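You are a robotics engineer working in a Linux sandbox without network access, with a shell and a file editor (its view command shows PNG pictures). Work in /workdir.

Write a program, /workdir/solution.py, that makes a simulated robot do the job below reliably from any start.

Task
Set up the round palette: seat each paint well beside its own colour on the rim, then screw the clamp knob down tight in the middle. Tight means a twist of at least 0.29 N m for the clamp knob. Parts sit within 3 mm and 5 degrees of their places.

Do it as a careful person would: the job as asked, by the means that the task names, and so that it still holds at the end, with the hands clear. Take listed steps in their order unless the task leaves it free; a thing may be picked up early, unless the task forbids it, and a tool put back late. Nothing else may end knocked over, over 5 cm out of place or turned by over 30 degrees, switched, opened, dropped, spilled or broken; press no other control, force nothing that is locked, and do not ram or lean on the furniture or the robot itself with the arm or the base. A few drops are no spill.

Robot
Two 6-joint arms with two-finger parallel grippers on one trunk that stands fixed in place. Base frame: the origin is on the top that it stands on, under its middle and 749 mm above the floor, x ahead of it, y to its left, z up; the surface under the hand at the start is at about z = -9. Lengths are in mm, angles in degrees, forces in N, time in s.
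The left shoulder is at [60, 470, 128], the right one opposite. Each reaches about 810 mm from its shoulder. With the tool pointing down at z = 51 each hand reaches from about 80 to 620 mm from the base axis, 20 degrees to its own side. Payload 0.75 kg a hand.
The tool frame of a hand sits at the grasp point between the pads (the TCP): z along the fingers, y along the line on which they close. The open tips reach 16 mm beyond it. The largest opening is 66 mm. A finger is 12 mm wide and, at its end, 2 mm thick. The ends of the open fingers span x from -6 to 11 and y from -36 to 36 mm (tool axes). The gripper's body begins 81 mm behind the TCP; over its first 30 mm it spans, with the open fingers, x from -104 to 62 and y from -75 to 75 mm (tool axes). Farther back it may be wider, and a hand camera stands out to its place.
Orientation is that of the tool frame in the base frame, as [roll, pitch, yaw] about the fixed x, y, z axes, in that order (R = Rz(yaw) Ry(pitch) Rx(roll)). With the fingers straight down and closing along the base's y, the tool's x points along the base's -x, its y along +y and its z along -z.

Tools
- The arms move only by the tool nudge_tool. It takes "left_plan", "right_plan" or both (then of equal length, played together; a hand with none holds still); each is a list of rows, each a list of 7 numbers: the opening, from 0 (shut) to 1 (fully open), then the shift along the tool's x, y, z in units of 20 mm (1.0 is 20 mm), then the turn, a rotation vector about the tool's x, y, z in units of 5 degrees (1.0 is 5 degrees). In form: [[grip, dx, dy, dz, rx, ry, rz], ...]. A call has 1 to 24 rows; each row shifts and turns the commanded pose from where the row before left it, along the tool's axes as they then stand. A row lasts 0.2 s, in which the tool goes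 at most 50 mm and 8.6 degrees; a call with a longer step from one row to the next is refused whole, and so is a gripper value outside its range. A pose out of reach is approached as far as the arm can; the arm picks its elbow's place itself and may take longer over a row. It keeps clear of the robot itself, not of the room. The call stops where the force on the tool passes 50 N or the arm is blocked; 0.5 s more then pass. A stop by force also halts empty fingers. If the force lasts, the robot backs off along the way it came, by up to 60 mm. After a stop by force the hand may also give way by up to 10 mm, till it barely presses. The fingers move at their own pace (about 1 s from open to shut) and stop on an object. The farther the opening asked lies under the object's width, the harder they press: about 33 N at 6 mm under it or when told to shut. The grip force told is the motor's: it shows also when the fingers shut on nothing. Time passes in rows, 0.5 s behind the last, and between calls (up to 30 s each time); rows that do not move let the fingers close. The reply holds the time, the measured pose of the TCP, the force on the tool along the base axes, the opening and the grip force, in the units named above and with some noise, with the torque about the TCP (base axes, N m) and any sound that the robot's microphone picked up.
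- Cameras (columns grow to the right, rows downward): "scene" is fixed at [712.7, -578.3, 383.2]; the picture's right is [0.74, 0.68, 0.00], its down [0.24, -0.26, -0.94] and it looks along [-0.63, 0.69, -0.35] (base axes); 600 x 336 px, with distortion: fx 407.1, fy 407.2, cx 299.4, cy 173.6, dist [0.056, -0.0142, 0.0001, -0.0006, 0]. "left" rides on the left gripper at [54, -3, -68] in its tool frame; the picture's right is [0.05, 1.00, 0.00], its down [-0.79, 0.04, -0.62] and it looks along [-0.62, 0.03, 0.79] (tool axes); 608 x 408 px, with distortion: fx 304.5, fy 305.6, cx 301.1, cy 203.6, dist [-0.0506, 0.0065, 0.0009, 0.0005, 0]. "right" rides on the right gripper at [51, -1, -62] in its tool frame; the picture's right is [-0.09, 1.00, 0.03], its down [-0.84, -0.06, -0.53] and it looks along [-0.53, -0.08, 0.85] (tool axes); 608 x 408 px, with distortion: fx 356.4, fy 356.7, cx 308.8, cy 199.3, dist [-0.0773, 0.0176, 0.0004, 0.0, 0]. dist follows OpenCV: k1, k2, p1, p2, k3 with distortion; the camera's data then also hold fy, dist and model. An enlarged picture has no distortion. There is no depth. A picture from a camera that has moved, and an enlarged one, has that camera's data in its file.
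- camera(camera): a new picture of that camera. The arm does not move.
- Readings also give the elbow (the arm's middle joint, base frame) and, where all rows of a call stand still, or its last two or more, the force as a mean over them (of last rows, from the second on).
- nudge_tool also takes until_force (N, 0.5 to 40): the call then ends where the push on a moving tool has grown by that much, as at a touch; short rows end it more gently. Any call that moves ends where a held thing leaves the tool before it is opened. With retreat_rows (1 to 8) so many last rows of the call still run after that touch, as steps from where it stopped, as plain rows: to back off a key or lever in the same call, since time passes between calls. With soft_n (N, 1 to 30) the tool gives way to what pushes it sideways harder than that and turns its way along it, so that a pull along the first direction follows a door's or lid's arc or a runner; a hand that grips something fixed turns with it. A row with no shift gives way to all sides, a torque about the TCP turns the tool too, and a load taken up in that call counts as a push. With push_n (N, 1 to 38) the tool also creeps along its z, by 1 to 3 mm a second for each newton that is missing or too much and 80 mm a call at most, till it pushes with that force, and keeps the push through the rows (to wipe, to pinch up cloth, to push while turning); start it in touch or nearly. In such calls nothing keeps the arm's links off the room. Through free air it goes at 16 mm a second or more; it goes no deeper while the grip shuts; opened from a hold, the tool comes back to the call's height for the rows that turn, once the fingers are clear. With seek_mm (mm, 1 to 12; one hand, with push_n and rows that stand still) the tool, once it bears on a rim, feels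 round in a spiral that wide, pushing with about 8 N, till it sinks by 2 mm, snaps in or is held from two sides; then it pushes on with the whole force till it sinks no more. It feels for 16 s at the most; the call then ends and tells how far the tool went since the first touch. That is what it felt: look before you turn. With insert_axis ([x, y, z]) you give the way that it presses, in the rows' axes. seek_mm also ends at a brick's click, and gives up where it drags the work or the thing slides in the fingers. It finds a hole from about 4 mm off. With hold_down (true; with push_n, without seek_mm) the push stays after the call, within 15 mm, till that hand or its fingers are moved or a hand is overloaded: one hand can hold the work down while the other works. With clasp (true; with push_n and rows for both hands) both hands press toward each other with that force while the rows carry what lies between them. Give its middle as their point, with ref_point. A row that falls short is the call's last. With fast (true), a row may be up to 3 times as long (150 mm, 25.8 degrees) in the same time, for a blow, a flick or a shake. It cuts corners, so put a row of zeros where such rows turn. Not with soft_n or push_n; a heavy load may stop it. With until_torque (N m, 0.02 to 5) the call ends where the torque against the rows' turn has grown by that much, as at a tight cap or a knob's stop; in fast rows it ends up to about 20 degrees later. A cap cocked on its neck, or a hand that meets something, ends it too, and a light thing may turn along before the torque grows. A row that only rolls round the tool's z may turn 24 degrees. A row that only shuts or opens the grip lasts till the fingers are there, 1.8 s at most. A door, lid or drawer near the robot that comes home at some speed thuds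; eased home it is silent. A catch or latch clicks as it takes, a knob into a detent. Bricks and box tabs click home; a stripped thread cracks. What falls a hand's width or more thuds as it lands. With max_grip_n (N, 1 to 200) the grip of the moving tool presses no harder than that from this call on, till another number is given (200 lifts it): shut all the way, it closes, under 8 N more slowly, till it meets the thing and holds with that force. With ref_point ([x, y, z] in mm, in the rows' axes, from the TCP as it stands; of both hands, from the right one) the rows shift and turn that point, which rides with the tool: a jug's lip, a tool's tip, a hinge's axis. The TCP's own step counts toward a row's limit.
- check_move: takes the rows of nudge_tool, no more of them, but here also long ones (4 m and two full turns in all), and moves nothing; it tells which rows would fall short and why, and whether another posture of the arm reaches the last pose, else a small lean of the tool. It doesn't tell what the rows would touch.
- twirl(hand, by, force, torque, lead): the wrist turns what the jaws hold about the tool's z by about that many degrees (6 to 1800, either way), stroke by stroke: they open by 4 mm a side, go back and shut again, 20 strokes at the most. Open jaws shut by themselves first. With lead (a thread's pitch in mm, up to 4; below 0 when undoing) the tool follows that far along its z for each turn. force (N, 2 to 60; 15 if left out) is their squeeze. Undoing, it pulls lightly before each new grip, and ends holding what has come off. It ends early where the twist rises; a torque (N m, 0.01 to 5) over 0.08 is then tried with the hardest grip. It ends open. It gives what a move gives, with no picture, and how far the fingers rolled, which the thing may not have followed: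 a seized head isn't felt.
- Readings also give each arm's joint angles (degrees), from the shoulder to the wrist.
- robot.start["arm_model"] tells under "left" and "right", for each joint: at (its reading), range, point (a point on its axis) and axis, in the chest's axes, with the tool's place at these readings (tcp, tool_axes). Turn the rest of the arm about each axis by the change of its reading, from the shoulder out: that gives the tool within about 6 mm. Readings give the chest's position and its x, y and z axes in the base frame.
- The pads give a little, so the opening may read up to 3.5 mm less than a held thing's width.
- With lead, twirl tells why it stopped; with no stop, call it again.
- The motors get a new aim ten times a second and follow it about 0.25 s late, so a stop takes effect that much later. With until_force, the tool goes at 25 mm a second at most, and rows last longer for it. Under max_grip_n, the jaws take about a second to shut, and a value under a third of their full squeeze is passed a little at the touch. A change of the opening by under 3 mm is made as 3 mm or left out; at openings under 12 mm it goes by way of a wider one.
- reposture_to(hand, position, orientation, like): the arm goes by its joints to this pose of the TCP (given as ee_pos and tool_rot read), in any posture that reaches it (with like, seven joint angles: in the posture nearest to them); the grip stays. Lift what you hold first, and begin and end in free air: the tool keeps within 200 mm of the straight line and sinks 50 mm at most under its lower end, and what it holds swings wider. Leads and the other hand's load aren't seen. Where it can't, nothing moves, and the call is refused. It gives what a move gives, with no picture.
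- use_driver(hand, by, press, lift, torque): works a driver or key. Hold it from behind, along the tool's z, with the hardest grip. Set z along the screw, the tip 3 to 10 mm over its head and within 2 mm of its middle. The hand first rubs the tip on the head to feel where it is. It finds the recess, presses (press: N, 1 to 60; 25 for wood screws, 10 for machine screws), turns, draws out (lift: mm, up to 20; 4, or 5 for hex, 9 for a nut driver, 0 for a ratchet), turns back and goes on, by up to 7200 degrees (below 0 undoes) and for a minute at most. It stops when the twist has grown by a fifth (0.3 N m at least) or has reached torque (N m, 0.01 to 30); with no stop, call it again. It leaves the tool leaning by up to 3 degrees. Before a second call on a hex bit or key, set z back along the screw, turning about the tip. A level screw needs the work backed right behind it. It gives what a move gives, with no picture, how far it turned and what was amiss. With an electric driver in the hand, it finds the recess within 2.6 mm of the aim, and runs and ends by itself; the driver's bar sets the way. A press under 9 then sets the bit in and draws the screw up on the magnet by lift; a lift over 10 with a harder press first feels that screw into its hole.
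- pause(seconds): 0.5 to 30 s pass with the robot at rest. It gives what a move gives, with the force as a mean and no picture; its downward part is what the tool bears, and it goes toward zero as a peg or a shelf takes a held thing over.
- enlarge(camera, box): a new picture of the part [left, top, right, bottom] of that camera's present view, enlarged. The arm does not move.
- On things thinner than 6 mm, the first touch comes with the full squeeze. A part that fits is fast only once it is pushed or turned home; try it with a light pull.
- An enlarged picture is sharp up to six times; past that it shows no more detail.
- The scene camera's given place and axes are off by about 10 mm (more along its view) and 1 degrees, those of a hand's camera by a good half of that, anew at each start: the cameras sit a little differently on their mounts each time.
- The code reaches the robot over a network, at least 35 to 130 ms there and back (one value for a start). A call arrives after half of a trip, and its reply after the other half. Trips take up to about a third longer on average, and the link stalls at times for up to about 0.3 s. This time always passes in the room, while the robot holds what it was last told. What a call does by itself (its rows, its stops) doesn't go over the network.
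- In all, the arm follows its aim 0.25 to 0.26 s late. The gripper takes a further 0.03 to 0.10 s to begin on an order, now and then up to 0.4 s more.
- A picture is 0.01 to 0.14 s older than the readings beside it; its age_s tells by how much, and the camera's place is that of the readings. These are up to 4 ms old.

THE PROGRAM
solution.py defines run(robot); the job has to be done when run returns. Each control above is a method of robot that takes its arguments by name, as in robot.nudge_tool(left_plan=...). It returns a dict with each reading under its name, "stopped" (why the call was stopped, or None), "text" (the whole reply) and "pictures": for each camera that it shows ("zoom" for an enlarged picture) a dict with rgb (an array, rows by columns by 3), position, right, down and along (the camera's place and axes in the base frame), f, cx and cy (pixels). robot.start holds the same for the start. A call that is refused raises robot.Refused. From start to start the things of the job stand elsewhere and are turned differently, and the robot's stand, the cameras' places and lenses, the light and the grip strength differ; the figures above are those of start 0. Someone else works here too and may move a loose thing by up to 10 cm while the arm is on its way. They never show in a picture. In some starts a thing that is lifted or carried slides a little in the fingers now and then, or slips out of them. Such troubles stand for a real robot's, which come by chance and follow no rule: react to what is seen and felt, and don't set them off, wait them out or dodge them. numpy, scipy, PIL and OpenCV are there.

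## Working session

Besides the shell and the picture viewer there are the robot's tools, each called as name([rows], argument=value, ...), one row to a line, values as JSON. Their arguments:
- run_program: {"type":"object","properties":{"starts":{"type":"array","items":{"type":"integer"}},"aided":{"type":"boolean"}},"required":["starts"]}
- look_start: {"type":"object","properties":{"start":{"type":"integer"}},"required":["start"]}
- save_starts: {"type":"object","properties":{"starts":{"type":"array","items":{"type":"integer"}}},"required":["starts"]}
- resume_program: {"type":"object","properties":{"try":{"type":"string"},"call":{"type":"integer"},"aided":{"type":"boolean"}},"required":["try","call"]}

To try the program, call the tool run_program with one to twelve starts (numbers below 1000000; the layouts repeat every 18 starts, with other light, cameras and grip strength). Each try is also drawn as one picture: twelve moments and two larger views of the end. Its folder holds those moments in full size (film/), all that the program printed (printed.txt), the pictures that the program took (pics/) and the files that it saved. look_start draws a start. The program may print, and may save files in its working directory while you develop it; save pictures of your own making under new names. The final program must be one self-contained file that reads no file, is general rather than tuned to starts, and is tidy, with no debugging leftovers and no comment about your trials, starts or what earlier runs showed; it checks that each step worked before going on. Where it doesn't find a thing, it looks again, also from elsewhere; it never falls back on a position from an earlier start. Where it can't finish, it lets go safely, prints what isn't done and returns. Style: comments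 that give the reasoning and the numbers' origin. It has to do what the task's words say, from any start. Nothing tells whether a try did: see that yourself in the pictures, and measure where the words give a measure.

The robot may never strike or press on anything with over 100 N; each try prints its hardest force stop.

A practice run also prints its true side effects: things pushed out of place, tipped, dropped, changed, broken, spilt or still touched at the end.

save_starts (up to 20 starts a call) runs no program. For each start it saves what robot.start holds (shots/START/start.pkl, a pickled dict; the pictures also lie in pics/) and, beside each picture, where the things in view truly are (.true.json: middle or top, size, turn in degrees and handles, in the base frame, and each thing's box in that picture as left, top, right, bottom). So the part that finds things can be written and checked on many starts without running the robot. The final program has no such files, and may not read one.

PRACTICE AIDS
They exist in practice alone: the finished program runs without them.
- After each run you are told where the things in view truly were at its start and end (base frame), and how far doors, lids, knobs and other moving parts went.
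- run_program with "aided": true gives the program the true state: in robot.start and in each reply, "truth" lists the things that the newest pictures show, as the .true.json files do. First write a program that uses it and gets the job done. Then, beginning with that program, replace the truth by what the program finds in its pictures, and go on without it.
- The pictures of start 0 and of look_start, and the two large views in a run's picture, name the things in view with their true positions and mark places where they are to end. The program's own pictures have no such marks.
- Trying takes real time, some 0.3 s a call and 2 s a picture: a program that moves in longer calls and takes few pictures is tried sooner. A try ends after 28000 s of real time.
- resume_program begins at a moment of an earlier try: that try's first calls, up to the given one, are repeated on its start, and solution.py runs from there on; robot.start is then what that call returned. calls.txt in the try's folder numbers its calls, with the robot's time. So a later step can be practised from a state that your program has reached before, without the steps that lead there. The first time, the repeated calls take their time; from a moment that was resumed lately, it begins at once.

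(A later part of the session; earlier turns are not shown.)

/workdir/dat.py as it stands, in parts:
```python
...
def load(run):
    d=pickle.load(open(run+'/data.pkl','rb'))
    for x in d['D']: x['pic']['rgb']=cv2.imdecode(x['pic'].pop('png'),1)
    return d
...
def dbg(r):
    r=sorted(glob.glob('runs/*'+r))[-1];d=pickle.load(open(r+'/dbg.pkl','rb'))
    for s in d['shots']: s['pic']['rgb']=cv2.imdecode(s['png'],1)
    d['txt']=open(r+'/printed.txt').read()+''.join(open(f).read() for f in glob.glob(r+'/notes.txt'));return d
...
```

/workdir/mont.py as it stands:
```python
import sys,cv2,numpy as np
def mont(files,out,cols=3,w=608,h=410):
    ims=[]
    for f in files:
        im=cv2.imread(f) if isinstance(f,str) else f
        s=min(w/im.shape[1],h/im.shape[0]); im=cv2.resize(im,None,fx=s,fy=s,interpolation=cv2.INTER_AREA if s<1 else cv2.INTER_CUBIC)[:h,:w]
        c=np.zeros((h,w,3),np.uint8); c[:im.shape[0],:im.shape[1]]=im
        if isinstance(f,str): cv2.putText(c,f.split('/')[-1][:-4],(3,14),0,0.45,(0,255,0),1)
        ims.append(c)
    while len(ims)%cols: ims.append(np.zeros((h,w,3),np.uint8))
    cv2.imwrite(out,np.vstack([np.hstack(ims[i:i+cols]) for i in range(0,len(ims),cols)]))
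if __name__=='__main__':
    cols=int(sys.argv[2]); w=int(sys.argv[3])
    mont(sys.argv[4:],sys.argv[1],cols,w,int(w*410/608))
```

```bash
cd /workdir && cat src/f_hand.py src/g_things.py
```

```text
# ------------------------------------------------------------------------------------------
# A hand with its camera
# ------------------------------------------------------------------------------------------

Shot = collections.namedtuple("Shot", "hand picture readings gap")


def camera_pose(picture):
    axes = np.array([picture["right"], picture["down"], picture["along"]]).T
    return pose(picture["position"], turn_of(axes))


class Hand(Arm):
    def __init__(self, robot, side):
        super().__init__(robot, side)
        self.given_mount = self.mount = inverse(self.tool) @ camera_pose(robot.start["pictures"][side])
        self.cruise = 150.0     # the least height at which the tool travels; lowered once the table is known

    def shoot(self):
        picture = self.robot.camera(camera=self.side)["pictures"][self.side]
        # The arm creeps a little after a move; the camera's given place tells where it is by now.
        self.readings = self.chain.solve(camera_pose(picture) @ inverse(self.given_mount))
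        picture["index"] = len(SHOTS); SHOTS.append(dict(side=self.side, readings=self.readings, gap=self.gap, tool=self.tool, mount=self.mount, png=cv2.imencode(".png", picture["rgb"])[1], pic={k: v for k, v in picture.items() if k != "rgb"}))  #D
        return Shot(self, picture, self.readings, self.gap)

    def view(self, shot):
        tool = self.chain.forward(shot.readings + self.offsets)
        return View(shot.picture, tool @ self.mount).without(*(apply(tool, b) for b in finger_bodies(shot.gap)))

    def look(self):
        return self.view(self.shoot())

    def find_mount(self, shots):
        """Measure where the camera really sits, from the shot that shows the fingers best."""
        fits = [View(shot.picture, self.given_mount).fit(finger_edges(shot.gap), np.eye(4), (6, 6, 6, 0.3, 0.3, 0.3),
                                                        (20, 14, 8, 4, 2, 1)) for shot in shots]
        best = max(fits, key=lambda found: found.support)
        note("mount", self.side, best.frame, np.array([f.support for f in fits]) * 10)  #D
        if best.support < 0.6:
            raise Trouble(f"the {self.side} camera does not show its fingers")
        self.mount = inverse(best.frame) @ self.given_mount

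    def viewpoint(self, point, height, twist=0.0, back=0.0):
        """A pose over the point, or as near as the arm reaches; the camera looks ahead of the fingers."""
        bearing = self.bearing(point)
        poses = (pointing_down(point + polar(-short, bearing, height) - polar(back, bearing + twist), bearing + twist)
                 for short in range(0, 250, 10))
        return next(filter(self.reaches, poses), None)

    def shots_from(self, poses):
        """A shot from each of the poses that the arm can get to."""
        for target in poses:
            way = target is not None and self.route(target)
            if way:
                self.opening = FULL_GAP
                self.go(way)
                yield self.shoot()

    def above(self, tool):
        """The pose at cruising height over this one, drawn in if the arm is too short for that."""
        tool = shift(z=max(0, self.cruise - tool[2, 3])) @ tool
        return pose(polar(1.3 * min(0, self.chain.spare(tool) - 5), self.bearing(tool[:3, 3]))) @ tool

    def route(self, target):
        """A way to the target that passes over everything on the table, or None."""
        start = self.tool
        first, last = self.above(start), self.above(target)
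        for stops in ([first, last], [first, self.station(330, 45, max(first[2, 3], last[2, 3])), last]):
            poses = (self.straight(start, first) + sum(map(self.swing, stops, stops[1:]), [])
                     + self.straight(last, target, 20))
            if min(map(mast_clearance, poses)) >= min(0, mast_clearance(start)) and self.allows(poses):
                return poses
        return None

    def go(self, poses, touch=False):
        stopped = self.follow(poses, touch) if poses else "there is no clear way"
        if stopped:
            raise Trouble(f"the {self.side} arm did not get there: {stopped}")

    def travel(self, target):
        self.go(self.route(target))

    def move(self, target, step=10.0, touch=False):
        self.go(self.straight(self.tool, target, step), touch)

    def lower(self, target):
        """Come down to a pose. No joint reverses on the last 4 mm, which is then good to about 1 mm."""
        self.move(shift(z=4) @ target, 5)
        self.move(target, 3, touch=True)

    def rise(self, height):
        self.move(shift(z=height) @ self.tool, 6)

    def park(self):
        """Out of the other arm's way, on this arm's own side."""
        home = self.station(260, 10, 250)
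        if length(self.tool[:3, 3] - home[:3, 3]) > 30:
            self.travel(home)


def calibrate(hands, sightings):
    """Find the joints' zero errors and the kit's size from fits of a 190 mm palette to several shots.

    With the right values, every shot shows the palette level and in one place. Gives its pose, its
    size, and the scatter that is left as a multiple of the fits' own.
    """
    def seen(shot, in_camera, v):
        scaled = pose(in_camera[:3, 3] * v[12], turn_of(in_camera))
        offsets = v[:12].reshape(2, 6)[hands.index(shot.hand)]
        return shot.hand.chain.forward(shot.readings + offsets) @ shot.hand.mount @ scaled

    def errors(v):
        out = [v[:12] / np.tile([1, 0.6, 0.6, 2.7, 1.3, 2.4], 2)]      # the wrist's zeros are the least sure
        for shot, in_camera in sightings:
            error = inverse(pose(v[13:16], (0, 0, v[16]))) @ seen(shot, in_camera, v)
            error = error @ turn(z=-60 * round(yaw_of(error) / 60))     # the pockets are all alike
            out.append(parts_of(error) / [0.5, 0.5, length(in_camera[:3, 3]) / 200, 0.35, 0.35, 0.35])
        return np.concatenate(out)

    start = np.r_[np.zeros(12), 1.0]
    first = seen(*sightings[0], start)
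    best = least_squares(errors, np.r_[start, first[:3, 3], yaw_of(first)], x_scale="jac")
    for hand, offsets in zip(hands, best.x[:12].reshape(2, 6)):
        hand.offsets = offsets
    return pose(best.x[13:16], (0, 0, best.x[16])), best.x[12], np.std(best.fun[12:])
# ------------------------------------------------------------------------------------------
# The loose parts: how each is seen and gripped
# ------------------------------------------------------------------------------------------

# The tool's pose in the thing's frame, and how much less welcome it is than the best grasp.
Grasp = collections.namedtuple("Grasp", "tool cost")


def tip_drop(lean):
    """How far a leaning fingertip's corner lies below its middle; the tip is 10.4 mm wide."""
    return 5.2 * abs(np.sin(np.radians(lean)))


class Well:
    """A paint well. Seated wells leave no room between them, so it is pinched by one wall."""

    opening, release = 22.0, 16.0       # the gap on the way to the wall, and on letting go
    widths = (0.8, 7.0)                 # the gap reads within these while the wall is held

    def __init__(self, kit, frame, colour):
        self.kit, self.colour = kit, colour
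        self.frame = self.origin = frame
        self.height, self.body, self.outline = kit.well_height, kit.well_body, kit.well_strip.points
        self.name = "a well"
        self.home = self.pocket = None      # the pocket where it belongs, and the one it sits in

    def grasps(self):
        """The curved wall is free in any pocket. A side wall and a lean serve to reach farther."""
        corners = self.kit.corners
        walls = ((corners[3], 90, 0), (corners[:2].mean(0), -30, 25), (corners[-2:].mean(0), 30, 25))
        for (point, heading, cost), flip, lean in itertools.product(walls, (0, 180), (0, 12, -12, 22, -22, 32, -32)):
            depth = self.kit.paint_depth - 2 - tip_drop(lean)       # the tips stay 2 mm over the paint
            yield Grasp(pointing_down(point - [0, 0, depth], heading + flip, lean) @ pose(-FINGERTIP), cost + abs(lean))

    def fit(self, view, guess, spread, pivot=np.eye(4)):
        found = fit_well(view, self.kit, guess, spread, pivot)
        mark(view, self.kit.well(view.eye(found.frame)), found)  #D
        if found.support > 0.7:
            self.colour += well_tint(view, self.kit, found.frame)
        return found

    def hue_error(self, colour):
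        return np.abs(np.angle(colour / self.colour, deg=True))

    def resembles(self, rgb):
        return np.minimum(np.abs(chroma(rgb + 10)), 0.6) * (self.hue_error(chroma(rgb)) < 20)

    def find(self, view, around, half):
        """What may be this well, the likeliest first: by its hue and by where it was last seen."""
        wells = sorted(find_wells(view, self.kit, around, half),
                       key=lambda w: self.hue_error(w[1]) + min(distance(w[0].frame, self.frame) / 3, 10))
        return [found for found, colour in wells if self.hue_error(colour) < 20]


class Knob:
    """The clamp knob, gripped across its head."""

    name = "the clamp knob"
    opening, release = 50.0, 42.0

    def __init__(self, kit, frame):
        self.kit, self.height = kit, 0.0
        self.frame = self.origin = frame
        self.widths = (2 * kit.head_radius - 8, 2 * kit.head_radius + 4)
        angles = np.arange(0, 360, 15)
        self.outline = polar(kit.head_radius, angles, kit.knob_height)
        self.body = np.r_[polar(kit.flange_radius, angles), self.outline]

    def grasp(self, heading, lean=0.0, clear=3.0):
        """The tips stay `clear` mm over the flange, and the head lies mid-pad, 2 mm along the tool's x."""
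        tips = [0, 0, self.kit.flange_height + clear + tip_drop(lean)]
        return pointing_down(tips, heading, lean) @ shift(-2, 0, -FINGERTIP[2])

    def grasps(self):
        for heading, lean in itertools.product(range(0, 360, 30), (0, 12, -12, 22, -22, 32, -32)):
            yield Grasp(self.grasp(heading, lean), 2 * abs(lean))

    def fit(self, view, guess, spread, pivot=np.eye(4)):
        found = fit_knob(view, self.kit, guess, spread, pivot)
        mark(view, self.kit.knob(view.eye(found.frame)), found)  #D
        return found

    def resembles(self, rgb):
        return np.exp(-rgb.max(-1) / 50)

    def find(self, view, around, half):
        return find_knobs(view, self.kit, around, half)


def find_askew(view, thing, around, half):
    """A thing that has fallen on or against something, the best fit first.

    Wherever its colour shows, it is sought at several heights and on planes of several slopes.
    """
    grid = plan_grid(around, int(half / 4), 4)
    likeness = cv2.GaussianBlur(thing.resembles(view.sample(view.rgb, grid)) * view.sample(view.clear, grid), (0, 0), 3)
    slopes = np.r_[np.zeros((1, 3)), polar(18, range(0, 360, 60)), polar(36, range(0, 360, 36))]
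    fits = []
    for _ in range(3):
        i, j = np.unravel_index(likeness.argmax(), likeness.shape)
        cv2.circle(likeness, (int(j), int(i)), 9, 0, -1)
        ray = view.frame[:3, 3] - grid[i, j]
        for height, slope in itertools.product((4, 19, 34), slopes):
            plane = pose(grid[i, j] + ray * height / ray[2], slope)
            fits += [thing.fit(view, plane @ found.frame, (4, 4, 4, 5, 5, 4))
                     for found in thing.find(view.relative_to(plane), np.zeros(3), 18)]
    return sorted((found for found in fits if found.support > 0.7), key=lambda found: -found.support * found.shown)
```

```bash
cd /workdir && cat src/h_scene.py src/dev.py
```

```text
# ------------------------------------------------------------------------------------------
# Keeping track of what is where
# ------------------------------------------------------------------------------------------

# Stations (radius, swing to the middle, twist) from which the two cameras cover all that the arms
# reach, and further ones for when something is missed.
SURVEY = [(230, 15, 0), (230, 30, 45), (380, 15, 45), (380, 45, 120), (340, 72, 0)]
SECOND_SURVEY = [(260, 30, 120), (320, 45, 0), (320, 45, -45), (260, 45, -120), (300, 10, -45), (430, 50, 0)]
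TABLE = -9.0        # the table's height as the task gives it, good to a centimetre
TRAY = 6.0          # how much higher a thing stands on a tray


class Scene:
    def __init__(self, hands):
        self.hands = hands
        self.kit, self.table = Kit(), TABLE
        self.palette = self.knob = None
        self.pockets = None     # for each paint, the pocket beside its colour
        self.wells = []

    @property
    def things(self):
        return self.wells + [self.knob]

    def seat(self, pocket):
        return self.palette @ self.kit.seat(pocket)

    def stud(self):
        return apply(self.palette, [0, 0, self.kit.stud_top])

    def use(self, hand):
        """One hand works at a time."""
        self.hands[1 - self.hands.index(hand)].park()
        return hand

    def ground(self, view):
        """Where the camera's axis meets the level midway between table and trays."""
        place, axis = view.frame[:3, 3], view.frame[:3, 2]
        return place + axis * (self.table + TRAY / 2 - place[2]) / axis[2]

    def tour(self, hand, stations):
        return self.use(hand).shots_from([hand.station(radius, inward, 300, twist, 12)
                                          for radius, inward, twist in stations])

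    def survey(self):
        """Find everything, and measure the cameras' and the arms' errors on the way."""
        shots = []
        for hand in self.hands:
            own = list(self.tour(hand, SURVEY))
            hand.find_mount(own)
            shots += own
        for stations in (SECOND_SURVEY, SURVEY, None):
            try:
                if self.palette is None:
                    self.measure_palette(shots)
                return self.find_parts([shot.hand.view(shot) for shot in shots])
            except Trouble as trouble:
                if not stations:
                    raise
                print(f"Looking again: {trouble}")
                shots += [shot for hand in self.hands for shot in self.tour(hand, stations)]

    def measure_palette(self, shots):
        """Look at the palette from four postures of each arm: that tells its size and calibrates them."""
        rim = np.array([0, 0, self.kit.rim_height])
        views = (shot.hand.view(shot) for shot in shots[::-1])
        fits = (find_palette(view, self.kit, self.ground(view) + rim, 330) for view in views)
        found = next((found for found in fits if found and found.shown > 0.5), None)
        if not found:
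            raise Trouble("the palette is not to be seen")
        sightings = []
        for hand in self.hands[::-1]:
            middle = np.r_[found.frame[:2, 3], self.table] + rim
            postures = ((200, 0, 30), (110, 90, 0), (70, -20, 0), (110, -90, 0), (150, 45, 30), (150, -45, 30))
            own = []
            for shot in self.use(hand).shots_from(hand.viewpoint(middle, *posture) for posture in postures):
                view = hand.view(shot)
                again = find_palette(view, self.kit, middle, 150)
                if again:
                    mark(view, self.kit.palette, again)  #D
                    found, middle[:2] = again, again.frame[:2, 3]
                    own.append((shot, inverse(view.frame) @ found.frame))
                if len(own) == 4:
                    break
            if len(own) < 3:
                raise Trouble(f"the {hand.side} camera made out the palette only {len(own)} times")
            sightings += own
        palette, size, scatter = calibrate(self.hands, sightings)
        note("calibrated", len(sightings), palette, size * 190, scatter, self.hands[0].offsets, self.hands[1].offsets)  #D
        if scatter > 2.5:
            for hand in self.hands:
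                hand.offsets = np.zeros(6)
            raise Trouble("the pictures do not agree on where the palette is")
        self.palette, self.kit = palette, Kit(size)
        self.table = palette[2, 3] - self.kit.rim_height
        for hand in self.hands:
            hand.cruise = self.stud()[2] + 46       # a held well passes 15 mm over the stud
        # Glare can wash out a patch of the rim, so the colour wheel is read as a whole.
        tints = sum(rim_tints(shot.hand.view(shot), self.kit, palette) for shot, _ in sightings)
        wheels = [(first + way * np.arange(6)) % 6 for first in range(6) for way in (1, -1)]
        self.pockets = min(wheels, key=lambda wheel: wheel_error(tints[wheel]))

    def find_parts(self, views):
        kit = self.kit
        wells = distinct([well for view in views
                          for well in find_wells(view, kit, self.ground(view) + [0, 0, kit.well_height], 330)])
        knobs = [knob for view in views for knob in find_knobs(view, kit, self.ground(view), 330)]
        for f, c in wells: note("well", f.frame, f.support, f.shown, np.angle(c, deg=True), abs(c))  #D
        for f, _ in distinct([(f, 0) for f in knobs]): note("knob", f.frame, f.support, f.shown)  #D
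        if len(wells) < 6 or not knobs:
            raise Trouble(f"{len(wells)} of the six wells and {'the' if knobs else 'no'} knob were seen")
        chosen, _ = linear_sum_assignment([hue_errors(colour) - 40 * found.support * found.shown
                                           for found, colour in wells])
        self.wells = [Well(kit, level(wells[k][0].frame), wells[k][1]) for k in chosen]
        self.knob = Knob(kit, level(max(knobs, key=lambda found: found.support * found.shown).frame))
        self.name_wells()

    def name_wells(self):
        """Each paint occurs once, so neighbouring hues are told apart by their order."""
        _, paints = linear_sum_assignment([hue_errors(well.colour) ** 2 for well in self.wells])
        for well, paint in zip(self.wells, paints):
            well.name, well.home = f"the {PAINTS[paint]} well", self.pockets[paint]

    def see_palette(self, view):
        """Bring the palette's pose up to date. Tells whether the view shows it."""
        kit = self.kit
        seated = [well for well in self.wells if well.pocket is not None]
        view = view.without(*(apply(thing.frame, thing.body) for thing in self.things
                              if thing not in seated and distance(thing.frame, self.palette) < kit.radius + 40))
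        # Seated wells hide the ribs, and stand in for them.
        bare = view.without(*(apply(well.frame, well.body) for well in seated))
        edges = sum((kit.well_top[::3].moved(kit.seat(well.pocket)) for well in seated),
                    kit.palette[bare.shows(apply(self.palette, kit.palette.points))])
        found = view.fit(edges, level(self.palette), (4, 4, 2, 0.5, 0.5, 2)) if len(edges.points) else None
        found and (mark(view, edges, found), note("  palette", inverse(level(self.palette)) @ found.frame, found.support, found.shown))  #D
        if found and found.support > 0.55:
            self.palette = found.frame
        else:
            found = find_palette(view, kit, self.palette[:3, 3], 150)
            note("  palette anew", found and inverse(level(self.palette)) @ found.frame, found and found.support)  #D
            if not found:
                return False
            self.palette = min((found.frame @ turn(z=angle) for angle in range(0, 360, 60)),
                               key=lambda frame: wheel_error(rim_tints(view, kit, frame)[self.pockets]))
        for well in seated:
            well.frame = self.seat(well.pocket)
        return True

    def views_of(self, point, height, back):
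        """Views of a point from four sides, first by the hand that is nearer to it."""
        for hand in sorted(self.hands, key=lambda hand: length(point - hand.tool[:3, 3])):
            poses = (hand.viewpoint(point, height, twist, back) for twist in (0, 90, 160, -90))
            yield from map(hand.view, self.use(hand).shots_from(poses))

    def palette_views(self):
        return filter(self.see_palette, self.views_of(self.palette[:3, 3], 100, 35))

    def adopt(self, thing, fits):
        """Take the first of these fits that is not simply another thing. Tells whether there is one."""
        for found in fits:
            if all(length(found.frame[:3, 3] - other.frame[:3, 3]) > 18 for other in self.things if other is not thing):
                note("  spot", thing.name, inverse(thing.frame) @ found.frame, found.support, found.shown, len(fits))  #D
                # A small tilt is the fit's error: what stands on the table or a tray is level.
                thing.frame = level(found.frame) if tilt_of(found.frame) < 6 else found.frame
                return True
        return False

    def spot(self, thing, view, around, half):
        """Bring a thing's pose up to date, if it shows in its old place or on the level round a point."""
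        fits = thing.find(view, np.r_[around[:2], self.table + TRAY / 2 + thing.height], half)
        in_place = thing.fit(view, thing.frame, (6, 6, 4, 1, 1, 4))
        rivals = [found.support for found in fits if distance(found.frame, in_place.frame) < 20]
        if in_place.support > max(rivals, default=0.7) - 0.03 and in_place.shown > 0.5:
            fits.insert(0, in_place)
        return self.adopt(thing, fits)

    def search(self, thing):
        """Look for a thing round where it was last seen, then all over the table."""
        place = np.r_[thing.frame[:2, 3], self.table + thing.height]
        for view in self.views_of(place, 150, 20):
            known = [apply(other.frame, other.outline) for other in self.things
                     if other is not thing and distance(other.frame, thing.frame) < 200]
            if self.adopt(thing, find_askew(view.without(*known, margin=1), thing, place, 160)):
                return
        for hand in self.hands:
            for view in map(hand.view, self.tour(hand, SURVEY + SECOND_SURVEY)):
                if self.spot(thing, view, self.ground(view), 330):
                    return
        raise Trouble(f"{thing.name} is nowhere to be seen right side up")

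    def obstacles(self, thing):
        """Points along the tops of all the other things."""
        rim = polar(np.array([[0.77], [0.88], [1]]) * self.kit.radius, np.arange(0, 360, 4)).reshape(-1, 3)
        return np.concatenate([apply(other.frame, other.outline) for other in self.things if other is not thing]
                              + [apply(self.palette, rim), [self.stud()]])
np.set_printoptions(suppress=True,linewidth=220,precision=1,floatmode='fixed')
import pickle
SHOTS=[];OUT=open('notes.txt','w')
def six(T): return np.r_[T[:3,3],turn_of(T)]
def note(*a):
    print(file=OUT,flush=True,*[f'[{len(SHOTS)-1}]']+[('%.2f'%x if isinstance(x,(float,np.floating)) else six(x) if getattr(x,'shape',0)==(4,4) else x) for x in a])
MARKS=[]
def mark(view,edges,fit):
    MARKS.append((getattr(view,'index',-1),view.project(apply(fit.frame,edges.points)).astype(np.float32)))
_run=run
LOG=[];MOVES=[]
class Spy:
    def __init__(s,r): s.r=r;s.start=r.start;s.Refused=r.Refused
    def __getattr__(s,n):
        def f(**k):
            o=getattr(s.r,n)(**k)
            if n not in('camera',): LOG.append((n,k,{a:b for a,b in o.items() if a!='pictures'},len(SHOTS)))
            return o
        return f
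def run(robot):
    try: _run(Spy(robot))
    except Trouble as e: print(e)
    finally: pickle.dump(dict(shots=SHOTS,marks=MARKS,log=LOG,moves=MOVES,start={k:v for k,v in robot.start.items() if k!='pictures'}),open('dbg.pkl','wb'))
```

```bash
cd /workdir && cat src/i_job.py
```

```text
# ------------------------------------------------------------------------------------------
# The job
# ------------------------------------------------------------------------------------------

# Where a thing is to go: the poses that it passes at the end, and the pocket if it is one.
Goal = collections.namedtuple("Goal", "path pocket")
Way = collections.namedtuple("Way", "cost hand grasp goal")

# How a well enters its pocket: (mm outward, mm of its heel over the rim, degrees nose down).
# The pocket leaves about 1 mm of play, less than the arm's scatter. So the nose is dipped in
# where the pocket is wider and slid to the hub: the ribs then guide it, and the heel drops in.
FUNNEL = ((4, 28, 10), (4, 11, 10), (4, 2, 10), (-2, 2, 10))
PITCH = 1.25        # of the stud's M8 thread
TIGHT = 0.29        # N m
# The twist is read from the wrist motor, and chatters by 0.1 N m; aim well clear of the limit.
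AIMED_TWIST = 0.5
HOLD_FORCE = 12.0


class Job:
    def __init__(self, robot):
        self.robot = robot
        self.hands = [Hand(robot, side) for side in SIDES]
        self.scene = Scene(self.hands)
        self.hand = self.hands[0]       # the hand at work
        self.load = None                # the thing that it carries,
        self.held = self.source = None  # its pose in the tool's frame, and where it was taken from
        self.lost = None                # a thing that has left the fingers unseen
        self.threaded = self.tight = False

    def attempt(self, step, *arguments):
        """Tells whether a step worked. If not, the hand gets free so that the work can go on."""
        try:
            step(*arguments)
            return True
        except (Trouble, self.robot.Refused) as trouble:
            print(f"Setback: {trouble}")
            note("TROUBLE", trouble)  #D
            self.let_go()
            return False

    def let_go(self):
        """Put back what is still held, or note where it was lost; then open the fingers."""
        hand, thing = self.hand, self.load
        if thing:
            hand.grip(0)
            thing.frame = hand.tool @ self.held
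            self.lost = thing
            for place in (thing.origin, self.source):
                if self.load and self.holds(thing) and self.is_free(place, thing) and hand.reaches(self.tool_for(place), 0):
                    with contextlib.suppress(Trouble):
                        self.set_down(place)
        self.load = None
        hand.grip(max(hand.opening, min(hand.gap + 16, FULL_GAP)))

    def find_lost(self):
        if self.lost:
            self.scene.search(self.lost)
            self.lost = None

    def is_free(self, place, thing):
        return all(distance(place, other.frame) > 35 for other in self.scene.things if other is not thing)

    def holds(self, thing):
        return thing.widths[0] < self.hand.gap < thing.widths[1]

    # --- Choosing how to move a thing ---

    def has_room(self, thing, tool):
        """Whether the open fingers and the gripper's body keep clear of the other things."""
        others = self.scene.obstacles(thing)
        tips = apply(tool, FINGERTIP + np.outer(np.linspace(-1, 1, 15), [0, thing.opening / 2 + 4, 0]))
        others = others[others[:, 2] > tips[:, 2].min() - 2]
        return (np.all(length(tips[:, None, :2] - others[:, :2]) > 9)
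                and gripper_corners(tool)[:, 2].min() > self.scene.stud()[2] + 5)

    def ways(self, thing, frame, goals):
        """The ways to bring a thing from this pose to one of the goals, the best first."""
        def strain(hand, grasp, path):
            tools = [place @ grasp.tool for place in path]
            tools.append(shift(z=max(0, hand.cruise - tools[0][2, 3])) @ tools[0])
            fine = all(map(hand.reaches, tools)) and self.has_room(thing, tools[-2])
            return max(map(hand.strain, tools)) if fine else np.inf

        ways = []
        for hand, grasp in itertools.product(self.hands, thing.grasps()):
            cost = grasp.cost + strain(hand, grasp, [shift(z=60) @ frame, frame]) / 2
            if cost < np.inf:
                ways += [Way(cost + strain(hand, grasp, goal.path), hand, grasp.tool, goal) for goal in goals]
        return sorted((way for way in ways if way.cost < np.inf), key=lambda way: way.cost)

    def into_pocket(self, pocket):
        kit, seat = self.scene.kit, self.scene.seat(pocket)
        heel = shift(kit.corners[1, 0], 0, -kit.well_height)
        path = [seat @ shift(out, 0, kit.pocket_depth + up) @ heel @ turn(y=-dip) @ inverse(heel)
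                for out, up, dip in FUNNEL]
        return Goal(path + [seat @ shift(z=-1)], pocket)

    def well_ways(self, well):
        """The ways home; after them, those to a stopover from which a fresh grasp gets it there."""
        wells, home = self.scene.wells, [self.into_pocket(well.home)]
        taken = {other.pocket for other in wells if other is not well}
        if well.home not in taken:
            yield from self.ways(well, well.frame, home)
        stopovers = [self.into_pocket(k) for k in set(range(6)) - taken - {well.home, well.pocket}]
        stopovers += [Goal([other.origin], None) for other in wells
                      if all(distance(other.origin, thing.frame) > 70 for thing in self.scene.things)]
        useful = [goal for goal in stopovers if well.home in taken or self.ways(well, goal.path[-1], home)]
        yield from (way._replace(cost=way.cost + 100) for way in self.ways(well, well.frame, useful))

    def knob_ways(self, knob):
        goals = [Goal([pose(self.scene.stud(), (0, 0, yaw))], None) for yaw in range(0, 360, 45)]
        return self.ways(knob, knob.frame, goals)

    def choose(self, thing, ways):
        """The first of the ways on which the robot would not meet itself."""
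        for way in itertools.islice(ways, 150):
            self.hand = self.scene.use(way.hand)
            if way.hand.route(thing.frame @ way.grasp) and way.hand.route(way.goal.path[-1] @ way.grasp):
                note("==", thing.name, way.hand.side, way.cost, way.grasp[:3, 3], "lean", 180 - tilt_of(way.grasp), "pocket", way.goal.pocket, "spare", way.hand.chain.spare(thing.frame @ way.grasp), way.hand.chain.spare(way.goal.path[-1] @ way.grasp))  #D
                return way
        raise Trouble(f"neither hand can bring {thing.name} from {thing.frame[:2, 3].round()} to its place")

    # --- Picking up and putting down ---

    def take(self, thing, ways_of):
        """Pick a thing up, and give the goal that this grasp was chosen for."""
        for _ in range(5):
            planned = thing.frame
            _, hand, grasp, goal = self.choose(thing, ways_of(thing))
            hand.opening = thing.opening
            # It may have been moved meanwhile, so look from afar and again just before gripping.
            for height, go in ((60, hand.travel), (20, hand.move)):
                go(shift(z=height) @ thing.frame @ grasp)
                if not self.scene.spot(thing, hand.look(), thing.frame[:3, 3], 140):
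                    self.scene.search(thing)
                    break
                if distance(thing.frame, planned) > 15 or length(turn_of(inverse(planned) @ thing.frame)) > 12:
                    break
            else:
                hand.lower(thing.frame @ grasp)
                note("  at", inverse(thing.frame) @ hand.tool @ inverse(grasp), hand.force)  #D
                hand.grip(0)
                if not self.holds(thing):
                    raise Trouble(f"the fingers shut to {hand.gap} mm, not on {thing.name}")
                # The fingers centre the thing between them; otherwise it lies as it was met.
                met = inverse(hand.tool) @ thing.frame @ grasp
                self.load, self.source = thing, thing.frame
                self.held = pose(met[:3, 3] * [1, 0, 1]) @ inverse(grasp)
                hand.rise(25)
                self.see_load()
                return goal
        raise Trouble(f"{thing.name} was elsewhere each time that the hand got there")

    def see_load(self):
        """Measure how the load lies in the fingers: it may have slid, or swivelled between the pads."""
        hand, thing, view = self.hand, self.load, self.hand.look()
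        pinch = pose(FINGERTIP)

        def fit(swivel, spread):
            held = pinch @ turn(y=swivel) @ inverse(pinch) @ self.held
            return thing.fit(view, hand.tool @ held, spread, inverse(held) @ pinch)

        found = fit(0, (1, 0.2, 1, 0.15, 0.15, 0.5))
        if found.support < 0.72:    # the fingers hide half of it, so a swivel counts only if it fits far better
            freer = [fit(swivel, (2, 0.3, 2, 0.5, 0.5, 2)) for swivel in (0, 7, -7, 15, -15, 25, -25)]
            note("  freer", found.support, np.array([f.support for f in freer]) * 10)  #D
            found = max([found] + freer, key=lambda other: other.support
                        - 0.015 * length(turn_of(inverse(hand.tool @ self.held) @ other.frame)))
        note("  held", inverse(hand.tool @ self.held) @ found.frame, found.support, found.shown, hand.gap, hand.force)  #D
        if found.support < 0.5 or not self.holds(thing):
            raise Trouble(f"{thing.name} is not to be seen in the fingers")
        thing.frame, self.held = found.frame, inverse(hand.tool) @ found.frame
        return view

    def tool_for(self, frame):
        """The tool's pose that puts the load at this one."""
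        return frame @ inverse(self.held)

    def carry(self, place):
        """Bring the load to a place over the palette, which is worked out anew once that is in view."""
        for _ in range(3):
            aim = place()
            self.hand.travel(self.tool_for(aim))
            self.check()
            if distance(aim, place()) < 12:
                return
        raise Trouble("the palette was elsewhere each time that the hand got there")

    def check(self):
        """See the load and the palette in one picture, so that the arm's errors cancel."""
        if not self.scene.see_palette(self.see_load()):
            raise Trouble("the palette is not under the hand")

    def release(self):
        self.hand.grip(self.load.release)
        self.load = None

    def set_down(self, frame):
        self.hand.travel(self.tool_for(shift(z=25) @ frame))
        self.hand.lower(self.tool_for(shift(z=-1) @ frame))
        self.load.frame = frame
        self.release()
        self.hand.rise(22)

    # --- The wells ---

    def seat_wells(self):
        """Awkward wells go first, while the pockets beside theirs are free for a finger."""
        def awkwardness(well):
            way = next(self.well_ways(well), None)
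            if not way or any(other.pocket == well.home for other in self.scene.wells):
                return -1 if way and well.pocket is not None else -2
            in_the_way = distance(well.frame, self.scene.palette) < self.scene.kit.radius
            return way.cost + 1000 * in_the_way

        for _ in range(20):     # six wells, and setbacks
            self.attempt(self.move_well, max(self.unseated(), key=awkwardness))
            self.find_lost()
            self.inspect_wells()
            if not self.unseated():
                return
        raise Trouble("too many setbacks with the wells")

    def unseated(self):
        return [well for well in self.scene.wells if well.pocket != well.home]

    def move_well(self, well):
        goal = self.take(well, self.well_ways)
        well.pocket = None
        if goal.pocket is None:
            return self.set_down(goal.path[-1])
        for _ in range(2):
            self.carry(lambda: self.into_pocket(goal.pocket).path[0])
            for stage in range(1, len(goal.path)):
                self.hand.move(self.tool_for(self.into_pocket(goal.pocket).path[stage]), 3, touch=stage > 1)
                self.check()
                note("  OFF", stage, inverse(self.into_pocket(goal.pocket).path[stage]) @ well.frame)  #D
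            aside, proud = self.misfit(well.frame, goal.pocket)
            note("  DOWN", aside, proud)  #D
            if aside < 4 and proud < self.scene.kit.pocket_depth - 3:       # it will drop the rest
                break
        else:
            raise Trouble(f"{well.name} does not go into its pocket")
        self.release()
        well.pocket = goal.pocket
        self.hand.rise(22)

    def misfit(self, frame, pocket):
        """How far the worst corners of a well at this pose lie beside and above their places."""
        corners = self.scene.kit.corners
        errors = apply(inverse(self.scene.seat(pocket)) @ frame, corners) - corners
        return length(errors[:, :2]).max(), errors[:, 2].max()

    def sits(self, well, view):
        """Whether the view shows the well seated. One that rides on a rib or the rim is over 3 mm proud."""
        seat = self.scene.seat(well.pocket)
        found = well.fit(view, seat, (3, 3, 3, 3, 3, 4))
        aside, proud = self.misfit(found.frame, well.pocket)
        note("  SITS", well.name, inverse(seat) @ found.frame, found.support, aside, proud, np.angle(well.colour, deg=True))  #D
        well.frame = found.frame
        return found.support > 0.7 and aside < 2.5 and proud < 2.2

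    def inspect_wells(self):
        """Check all the wells in the palette; one that looks amiss gets a second look from another side."""
        doubtful, views = [well for well in self.scene.wells if well.pocket is not None], self.scene.palette_views()
        for _ in range(2):
            view = next(views, None)
            if not view:
                raise Trouble("the palette is no longer to be seen")
            doubtful = [well for well in doubtful if not self.sits(well, view)]
            if not doubtful:
                break
        for well in doubtful:
            print(f"Setback: {well.name} does not sit flat in its pocket")
            well.pocket = None
        self.scene.name_wells()

    # --- The knob ---

    def clamp(self):
        for _ in range(6):
            if self.attempt(self.screw):
                return
            self.find_lost()
        raise Trouble("too many setbacks with the knob")

    def screw(self):
        if not self.threaded:
            self.set_on_stud()
            self.stroke()
            self.threaded, self.load = True, None
        self.run_down()
        self.tighten()

    def sunk(self):
        """How far the knob's underside was last seen below the stud's top."""
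        return self.scene.stud()[2] - self.scene.knob.frame[2, 3]

    def set_on_stud(self):
        """Lower the knob till the stud is in its hole, which it must meet within about 1 mm."""
        scene, knob = self.scene, self.scene.knob
        yaw = yaw_of(self.take(knob, self.knob_ways).path[0])
        hand = self.hand

        def over_stud(offset):
            return pose(scene.stud() + offset, (0, 0, yaw))

        self.carry(lambda: over_stud([0, 0, 15]))
        for tries in range(4):
            for height in (8, 3, -4):
                hand.move(self.tool_for(over_stud([0, 0, height])), 3, touch=height < 0)
                self.check()
                note("  K", tries, height, turn(z=-yaw_of(hand.tool))[:3, :3] @ (knob.frame[:3, 3] - scene.stud()), tilt_of(knob.frame), hand.force)  #D
            if self.sunk() < 1.3:
                hand.step(2, push_n=6, seek_mm=4)
                self.check()
                note("  K seek", knob.frame[:3, 3] - scene.stud(), hand.reply["stopped"])  #D
            if self.sunk() > 1.3 and distance(knob.frame, pose(scene.stud())) < 3:
                return
        raise Trouble("the knob does not drop onto the stud")

    def stroke(self):
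        """Turn the held knob clockwise as far as the wrist goes. Tells whether the twist rose."""
        hand, axis = self.hand, pose(self.scene.knob.frame[:3, 3])
        poses = (axis @ pose((0, 0, -angle * PITCH / 360), (0, 0, -angle)) @ inverse(axis) @ hand.tool
                 for angle in np.arange(7.5, 310, 7.5))
        stopped = hand.follow(list(itertools.takewhile(hand.reaches, poses)), until_torque=0.12)
        note("  stroke", hand.angles[5], hand.gap, hand.twist, hand.force, stopped)  #D
        return bool(stopped)

    def see_knob(self):
        """Bring the knob on its stud, and the palette under it, up to date."""
        scene, view = self.scene, self.hand.look()
        sunk = self.sunk()
        if not scene.see_palette(view):
            view = next(scene.palette_views(), view)
        found = scene.knob.fit(view, pose(scene.stud() - [0, 0, sunk]), (1.5, 1.5, 3, 0.5, 0.5, 0.1))
        note("  knob", turn(z=-yaw_of(self.hand.tool))[:3, :3] @ (found.frame[:3, 3] - scene.stud()), found.support, found.shown, yaw_of(scene.palette))  #D
        if found.support < 0.5:
            self.threaded = sunk > 5
            raise Trouble("the knob is not to be seen on the stud")
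        scene.knob.frame = found.frame

    def regrip(self, roll, clear):
        """Take the knob afresh, by the nearer hand and with the wrist at this roll."""
        scene, knob = self.scene, self.scene.knob

        def grasp(height):
            return pose(knob.frame[:3, 3]) @ knob.grasp(self.hand.bearing(scene.stud()) - roll, clear=clear + height)

        self.hand.grip(knob.release)
        nearer = min(self.hands, key=lambda hand: length(scene.stud() - hand.chain.shoulder) - 60 * (hand is self.hand))
        if nearer is self.hand and length(parts_of(inverse(self.hand.tool) @ grasp(0))[:3]) < 10 and tilt_of(self.hand.tool) > 175:
            self.hand.rise(5)
            self.hand.go(self.hand.swing(self.hand.tool, grasp(6)))
        else:
            self.hand = scene.use(nearer)
            self.hand.opening = knob.release
            self.hand.travel(grasp(25))
        self.see_knob()
        self.hand.lower(grasp(0))
        self.hand.grip(0)
        note("  regrip", self.hand.side, self.hand.gap, self.hand.force, self.sunk())  #D
        if not self.holds(knob):
            raise Trouble(f"the fingers shut to {self.hand.gap} mm, not on the knob")

    def run_down(self):
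        """Turn the knob stroke by stroke till it meets the wells, about seven turns down."""
        kit = self.scene.kit
        seated = kit.stud_top - (kit.well_height - kit.pocket_depth)
        for strokes in range(14):
            self.regrip(-150, 3)
            if strokes >= 2 and self.sunk() < 3.5:
                self.threaded = False
                raise Trouble("the knob turns without going down")
            if self.stroke() and self.sunk() > seated - 2.5:
                return
        raise Trouble("the knob has not come down on the wells")

    def hold_palette(self, hand):
        """Press the rim down with shut fingers, leaning outward to leave room. Gives the spot's bearing."""
        scene, middle = self.scene, self.scene.palette[:3, 3]

        def on_rim(bearing, height):    # the tip's corner, midway across the rim
            return pointing_down(scene.palette[:3, 3] + polar(0.89 * scene.kit.radius, bearing, height),
                                 bearing, 38) @ pose(-FINGER[2])

        bearings = hand.bearing(middle) + 180 + np.array([60, -60, 45, -45, 75, -75, 90, -90])
        bearings = sorted((b for b in bearings if hand.reaches(on_rim(b, 0)) and hand.reaches(on_rim(b, 60))),
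                          key=lambda b: hand.strain(on_rim(b, 0)) // 10)
        bearing = next((b for b in bearings if hand.route(on_rim(b, 0))), None)
        if bearing is None:
            raise Trouble(f"the {hand.side} hand cannot reach the rim")
        hand.opening = 0.0
        hand.travel(on_rim(bearing, 25))
        if not scene.see_palette(hand.look()):
            raise Trouble("the palette is not under the hand")
        hand.move(on_rim(bearing, 12), 5)
        hand.move(on_rim(bearing, 6), 3)
        unloaded = hand.force[2]
        for depth in range(3, 20, 2):
            hand.move(on_rim(bearing, -depth), 3, touch=True)
            note("  hold", hand.side, bearing, depth, hand.force, inverse(on_rim(bearing, 0)) @ hand.tool)  #D
            if hand.force[2] - unloaded > HOLD_FORCE:
                return bearing
        raise Trouble(f"the {hand.side} hand does not feel the rim")

    def tighten(self):
        """Twist in small steps while the other hand keeps the palette from turning along."""
        hand = self.hand
        hand.grip(self.scene.knob.release)
        holder = self.scene.use(self.hands[1 - self.hands.index(hand)])
        # The camera bracket, the gripper's longest side, must point away from the other hand.
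        away = hand.bearing(self.scene.stud()) - self.hold_palette(holder)
        roll = min(wrap(away + np.array([125, -150])), key=abs)
        for push in (12, 18, 24, 24):
            self.regrip(roll, 1)
            friction = 0.14
            hand.step(8, push_n=push)
            twists = []
            while len(twists) < 10 and not self.tight:
                hand.step(1, roll=2.5)
                twists.append(hand.twist - friction)
                self.tight = len(twists) >= 3 and np.mean(twists[-3:]) > AIMED_TWIST and min(twists[-3:]) > TIGHT
            note("  TWIST", push, np.array(twists) * 100, hand.gap, hand.force)  #D
            hand.step(8, push_n=1)
            if self.tight:
                hand.grip(self.scene.knob.release)
                hand.rise(30)
                self.see_knob()  #D
                holder.rise(30)
                return
        raise Trouble("the twist on the knob does not rise far enough")

    # --- All of it ---

    def work(self):
        self.clear_away()
        self.scene.survey()
        self.seat_wells()
        self.clamp()

    def clear_away(self):
        """Park both hands; if one is in the other's way, that one goes first."""
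        for hand in self.hands + self.hands[:1]:
            with contextlib.suppress(Trouble, self.robot.Refused):
                hand.park()

    def report(self):
        missing = [f"{well.name} is not seated" for well in self.unseated()]
        missing += ["no well is seated"] * (not self.scene.wells) + ["the clamp knob is not tight"] * (not self.tight)
        print("Not done: " + "; ".join(missing) if missing else "Done: six wells are seated and the knob is tight.")


def run(robot):
    job = Job(robot)
    job.attempt(job.work)
    job.clear_away()
    job.report()
```

```bash
cd /workdir && ls runs/023_start9; grep -n -E "hold|TWIST|TROUBLE|regrip|stroke| knob " runs/023_start9/notes.txt | tail -50; cat runs/023_start9/printed.txt | tail; tail -40 runs/023_start9/calls.txt | cut -c1-250
```

```text
calls.txt
dbg.pkl
film
film.png
notes.txt
pics
printed.txt
solution.py
10:[17] knob [221.4 339.9   6.0  -0.1   0.0  -0.0] 0.76 1.00
11:[17] knob [-38.4  55.3  -3.2   0.2   0.2  -0.0] 0.61 1.00
12:[17] knob [-32.9 -56.0  -4.2  -0.2   0.1  -0.0] 0.59 1.00
13:[17] knob [ 344.9 -122.4   -1.7   -0.1    0.1   -0.0] 0.56 1.00
162:[71] == the clamp knob left 0.11 [ 1.7 -1.0 26.1] lean 0.00 pocket None spare 372.43 137.75
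163:[72]   spot the clamp knob [-0.4 -0.6 -2.5 -0.1  0.4 -0.1] 0.85 1.00 3
164:[73]   spot the clamp knob [ 0.6 -0.4 -1.6  0.2  0.5 -0.0] 0.82 1.00 3
178:[78]   stroke -164.79 28.20 0.09 [  2.1 -10.0  -2.4] None
180:[79]   knob [ 0.7  0.3 -3.3] 1.00 0.77 -13.40
181:[79]   regrip left 27.50 [ 0.4 -1.2  2.7] 3.32
182:[79]   stroke -157.70 27.50 0.17 [-0.1 -6.3 -2.1] None
184:[80]   knob [ 0.7  0.4 -4.6] 0.96 0.81 -13.64
185:[80]   regrip left 27.50 [-0.7 -1.3  5.1] 4.59
186:[80]   stroke -157.62 27.50 0.15 [ 1.6 -5.7 -4.0] None
188:[81]   knob [ 0.8  0.3 -5.5] 0.98 0.78 -13.63
189:[81]   regrip left 28.20 [-0.9 -0.6  3.4] 5.48
190:[81]   stroke -157.21 28.20 0.13 [ 0.3 -4.9 -1.5] None
192:[82]   knob [ 0.8  0.4 -6.6] 0.96 0.79 -13.72
193:[82]   regrip left 28.20 [-0.8  2.4  1.1] 6.58
194:[82]   stroke -157.25 28.20 0.16 [ 1.3 -4.6 -2.1] None
196:[83]   knob [ 0.9  0.3 -7.4] 0.96 0.84 -13.72
197:[83]   regrip left 27.80 [0.5 2.0 1.8] 7.37
198:[83]   stroke -158.16 27.50 0.11 [ 0.7 -5.8 -1.6] None
200:[84]   knob [ 0.8  0.4 -8.7] 0.98 0.79 -13.68
201:[84]   regrip left 27.50 [-1.6 -0.4  2.0] 8.67
202:[84]   stroke -82.30 27.50 -0.26 [-0.7  0.1 -0.1] stopped in row 8 (left hand): the torque grew by the amount asked; the commanded pose is now the measured one
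204:[85]   hold right 317.01 3 [1.5 0.1 7.1] [ 1.2  1.2 -1.2 -0.4  0.4 -0.5]
205:[85]   hold right 317.01 5 [ 1.2 -1.3 10.7] [ 1.2  1.2 -1.1 -0.5  0.4 -0.1]
206:[85]   hold right 317.01 7 [-0.8 -4.5 13.3] [ 1.2  1.2 -1.1 -0.5  0.5 -0.5]
207:[85]   hold right 317.01 9 [-1.0 -5.7 14.6] [ 1.2  1.2 -1.1 -0.5  0.5 -0.6]
208:[85]   hold right 317.01 11 [ 1.4 -4.8 17.4] [ 1.3  1.6 -1.1 -0.7  0.8 -0.8]
209:[85] TROUBLE row 1 steps farther than a row can; nothing moved
210:[85] TROUBLE row 1 steps farther than a row can; nothing moved
211:[85] TROUBLE row 1 steps farther than a row can; nothing moved
212:[85] TROUBLE row 1 steps farther than a row can; nothing moved
213:[85] TROUBLE row 1 steps farther than a row can; nothing moved
214:[85] TROUBLE row 1 steps farther than a row can; nothing moved
215:[85] TROUBLE too many setbacks with the knob
Setback: row 1 steps farther than a row can; nothing moved
Setback: row 1 steps farther than a row can; nothing moved
Setback: row 1 steps farther than a row can; nothing moved
Setback: row 1 steps farther than a row can; nothing moved
Setback: row 1 steps farther than a row can; nothing moved
Setback: row 1 steps farther than a row can; nothing moved
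Setback: too many setbacks with the knob
Not done: the clamp knob is not tight
323 464.1 s nudge_tool
324 465.0 s nudge_tool
325 466.0 s nudge_tool
326 474.6 s nudge_tool
327 477.7 s nudge_tool
328 478.6 s nudge_tool
329 478.7 s check_move
330 484.3 s nudge_tool
331 485.1 s nudge_tool
332 485.1 s check_move
333 485.2 s check_move
334 491.0 s nudge_tool
335 491.0 s camera
336 492.0 s nudge_tool
337 493.1 s nudge_tool
338 494.4 s nudge_tool
339 495.6 s nudge_tool
340 496.7 s nudge_tool
341 498.1 s nudge_tool
342 499.6 s nudge_tool
343 500.4 s nudge_tool
344 500.5 s check_move
345 502.5 s nudge_tool
346 503.5 s nudge_tool
347 503.6 s check_move
348 504.6 s nudge_tool
349 505.5 s nudge_tool
350 505.6 s check_move
351 506.6 s nudge_tool
352 507.7 s nudge_tool
353 507.8 s check_move
354 509.2 s nudge_tool
355 510.1 s nudge_tool
356 510.2 s check_move
357 511.2 s nudge_tool
358 512.1 s nudge_tool
359 512.2 s check_move
360 513.2 s nudge_tool
361 514.3 s nudge_tool
362 514.4 s check_move
```

```bash
cd /workdir && cat dat.py | head -40; python3 -c "
import pickle,numpy as np
np.set_printoptions(suppress=True,linewidth=200,precision=2)
D=pickle.load(open('runs/023_start9/dbg.pkl','rb'))
for n,k,o,s in D['log'][-26:-12]:
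    print(n,{a:(np.array(b)[[0,-1]],len(b)) if 'plan' in a else b for a,b in k.items()}, o.get('stopped'), o['text'][:200] if n=='check_move' else '')
"
```

```text
import pickle,cv2,numpy as np,glob
np.set_printoptions(suppress=True,linewidth=200,precision=2)
def load(run):
    d=pickle.load(open(run+'/data.pkl','rb'))
    for x in d['D']: x['pic']['rgb']=cv2.imdecode(x['pic'].pop('png'),1)
    return d
def lab(x,i=''):
    im=x['pic']['rgb'][...,::-1].copy();cv2.putText(im,f"{i} {x['side'][0]} {x['tag'][:14]}",(3,24),0,0.9,(0,255,0),2);return im
RUNS=['runs/006_start0']+sorted(glob.glob('runs/008_*'))
from lib import *
import mont
def cam(p):
    T=np.eye(4);T[:3,:3]=Rotation.from_matrix(np.array([p['right'],p['down'],p['along']]).T).as_matrix();T[:3,3]=p['position'];return T
def draw(v,pts,im=None,col=(0,255,0),z=1):
    if im is None: im=cv2.resize(v.rgb[...,::-1].astype(np.uint8),None,fx=z,fy=z,interpolation=cv2.INTER_CUBIC)
    for u in v.project(pts).reshape(-1,2): cv2.circle(im,tuple(np.round(((u+.5)*z-.5)*8).astype(int)),10,col,-1,cv2.LINE_AA,3)
    return im
def pic(path):
    import json
    p=json.load(open(path+'.json'));p['rgb']=cv2.imread(path+'.png')[...,::-1];return p
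def calib(D):
    M={}
    for h in SIDES:
        x=[x for x in D if x['side']==h and x['tag']=='fingers'][2]
        v=View(x['pic'],inverse(x['tool'])@cam(x['pic']))
        f=v.fit(finger_edges(x['gap']),np.eye(4),[6,6,6,.3,.3,.3],(20,14,8,4,2,1));M[h]=inverse(f.frame)@v.frame
    return M
def view(x,M,tool=None):
    tool=x['tool'] if tool is None else tool
    return View(x['pic'],tool@M[x['side']]).without(*[apply(tool,b) for b in finger_bodies(x['gap'])])
def dbg(r):
    r=sorted(glob.glob('runs/*'+r))[-1];d=pickle.load(open(r+'/dbg.pkl','rb'))
    for s in d['shots']: s['pic']['rgb']=cv2.imdecode(s['png'],1)
    d['txt']=open(r+'/printed.txt').read()+''.join(open(f).read() for f in glob.glob(r+'/notes.txt'));return d
def sview(s): return View(s['pic'],s['tool']@s['mount']).without(*[apply(s['tool'],b) for b in finger_bodies(s['gap'])])
nudge_tool {'right_plan': (array([[ 0.  ,  0.12, -0.08,  0.24,  0.02,  0.01, -0.09],
       [ 0.  , -0.04,  0.01,  0.11, -0.04,  0.02, -0.  ]]), 2)} None 
nudge_tool {'right_plan': (array([[ 0.  , -0.09, -0.01,  0.09,  0.01, -0.02, -0.  ],
       [ 0.  , -0.06, -0.01,  0.1 ,  0.01, -0.01, -0.01]]), 4)} None 
nudge_tool {'right_plan': (array([[ 0.  ,  0.07,  0.01, -0.07, -0.03,  0.02,  0.03],
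       [ 0.  , -0.09, -0.02,  0.08,  0.03, -0.03,  0.04]]), 3)} None 
nudge_tool {'right_plan': (array([[ 0.  ,  0.14,  0.02, -0.12, -0.05,  0.06, -0.16],
       [ 0.  , -0.1 , -0.  ,  0.09,  0.02, -0.03,  0.01]]), 3)} None 
nudge_tool {'right_plan': (array([[ 0.  ,  0.22,  0.01, -0.2 , -0.06,  0.08, -0.05],
       [ 0.  , -0.07, -0.01,  0.11,  0.03, -0.03,  0.02]]), 4)} None 
nudge_tool {'right_plan': (array([[ 0.  ,  0.26,  0.01, -0.28, -0.05,  0.05, -0.14],
       [ 0.  , -0.1 , -0.02,  0.1 ,  0.02, -0.03,  0.02]]), 5)} None 
nudge_tool {'left_plan': (array([[0.64, 0.  , 0.  , 0.  , 0.  , 0.  , 0.  ],
       [0.64, 0.  , 0.  , 0.  , 0.  , 0.  , 0.  ]]), 1)} None 
check_move {'right_plan': (array([[ 0.  ,  1.38,  0.24, -1.85, -0.31,  0.23, -0.18],
       [ 0.  ,  0.  , -0.  ,  0.  ,  0.  ,  0.  , -0.  ]]), 22)} None every row is in reach
nudge_tool {'left_plan': (array([[0.89, 0.  , 0.  , 0.  , 0.  , 0.  , 0.  ],
       [0.89, 0.  , 0.  , 0.  , 0.  , 0.  , 0.  ]]), 1)} None 
nudge_tool {'left_plan': (array([[0.64, 0.  , 0.  , 0.  , 0.  , 0.  , 0.  ],
       [0.64, 0.  , 0.  , 0.  , 0.  , 0.  , 0.  ]]), 1)} None 
check_move {'right_plan': (array([[ 0.  ,  1.38,  0.24, -1.85, -0.31,  0.23, -0.18],
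       [ 0.  ,  0.  , -0.  ,  0.  ,  0.  ,  0.  , -0.  ]]), 22)} None every row is in reach
nudge_tool {'left_plan': (array([[0.89, 0.  , 0.  , 0.  , 0.  , 0.  , 0.  ],
       [0.89, 0.  , 0.  , 0.  , 0.  , 0.  , 0.  ]]), 1)} None 
nudge_tool {'left_plan': (array([[0.64, 0.  , 0.  , 0.  , 0.  , 0.  , 0.  ],
       [0.64, 0.  , 0.  , 0.  , 0.  , 0.  , 0.  ]]), 1)} None 
check_move {'right_plan': (array([[ 0.  ,  1.38,  0.24, -1.85, -0.31,  0.23, -0.18],
       [ 0.  ,  0.  , -0.  ,  0.  ,  0.  ,  0.  , -0.  ]]), 22)} None every row is in reach
```

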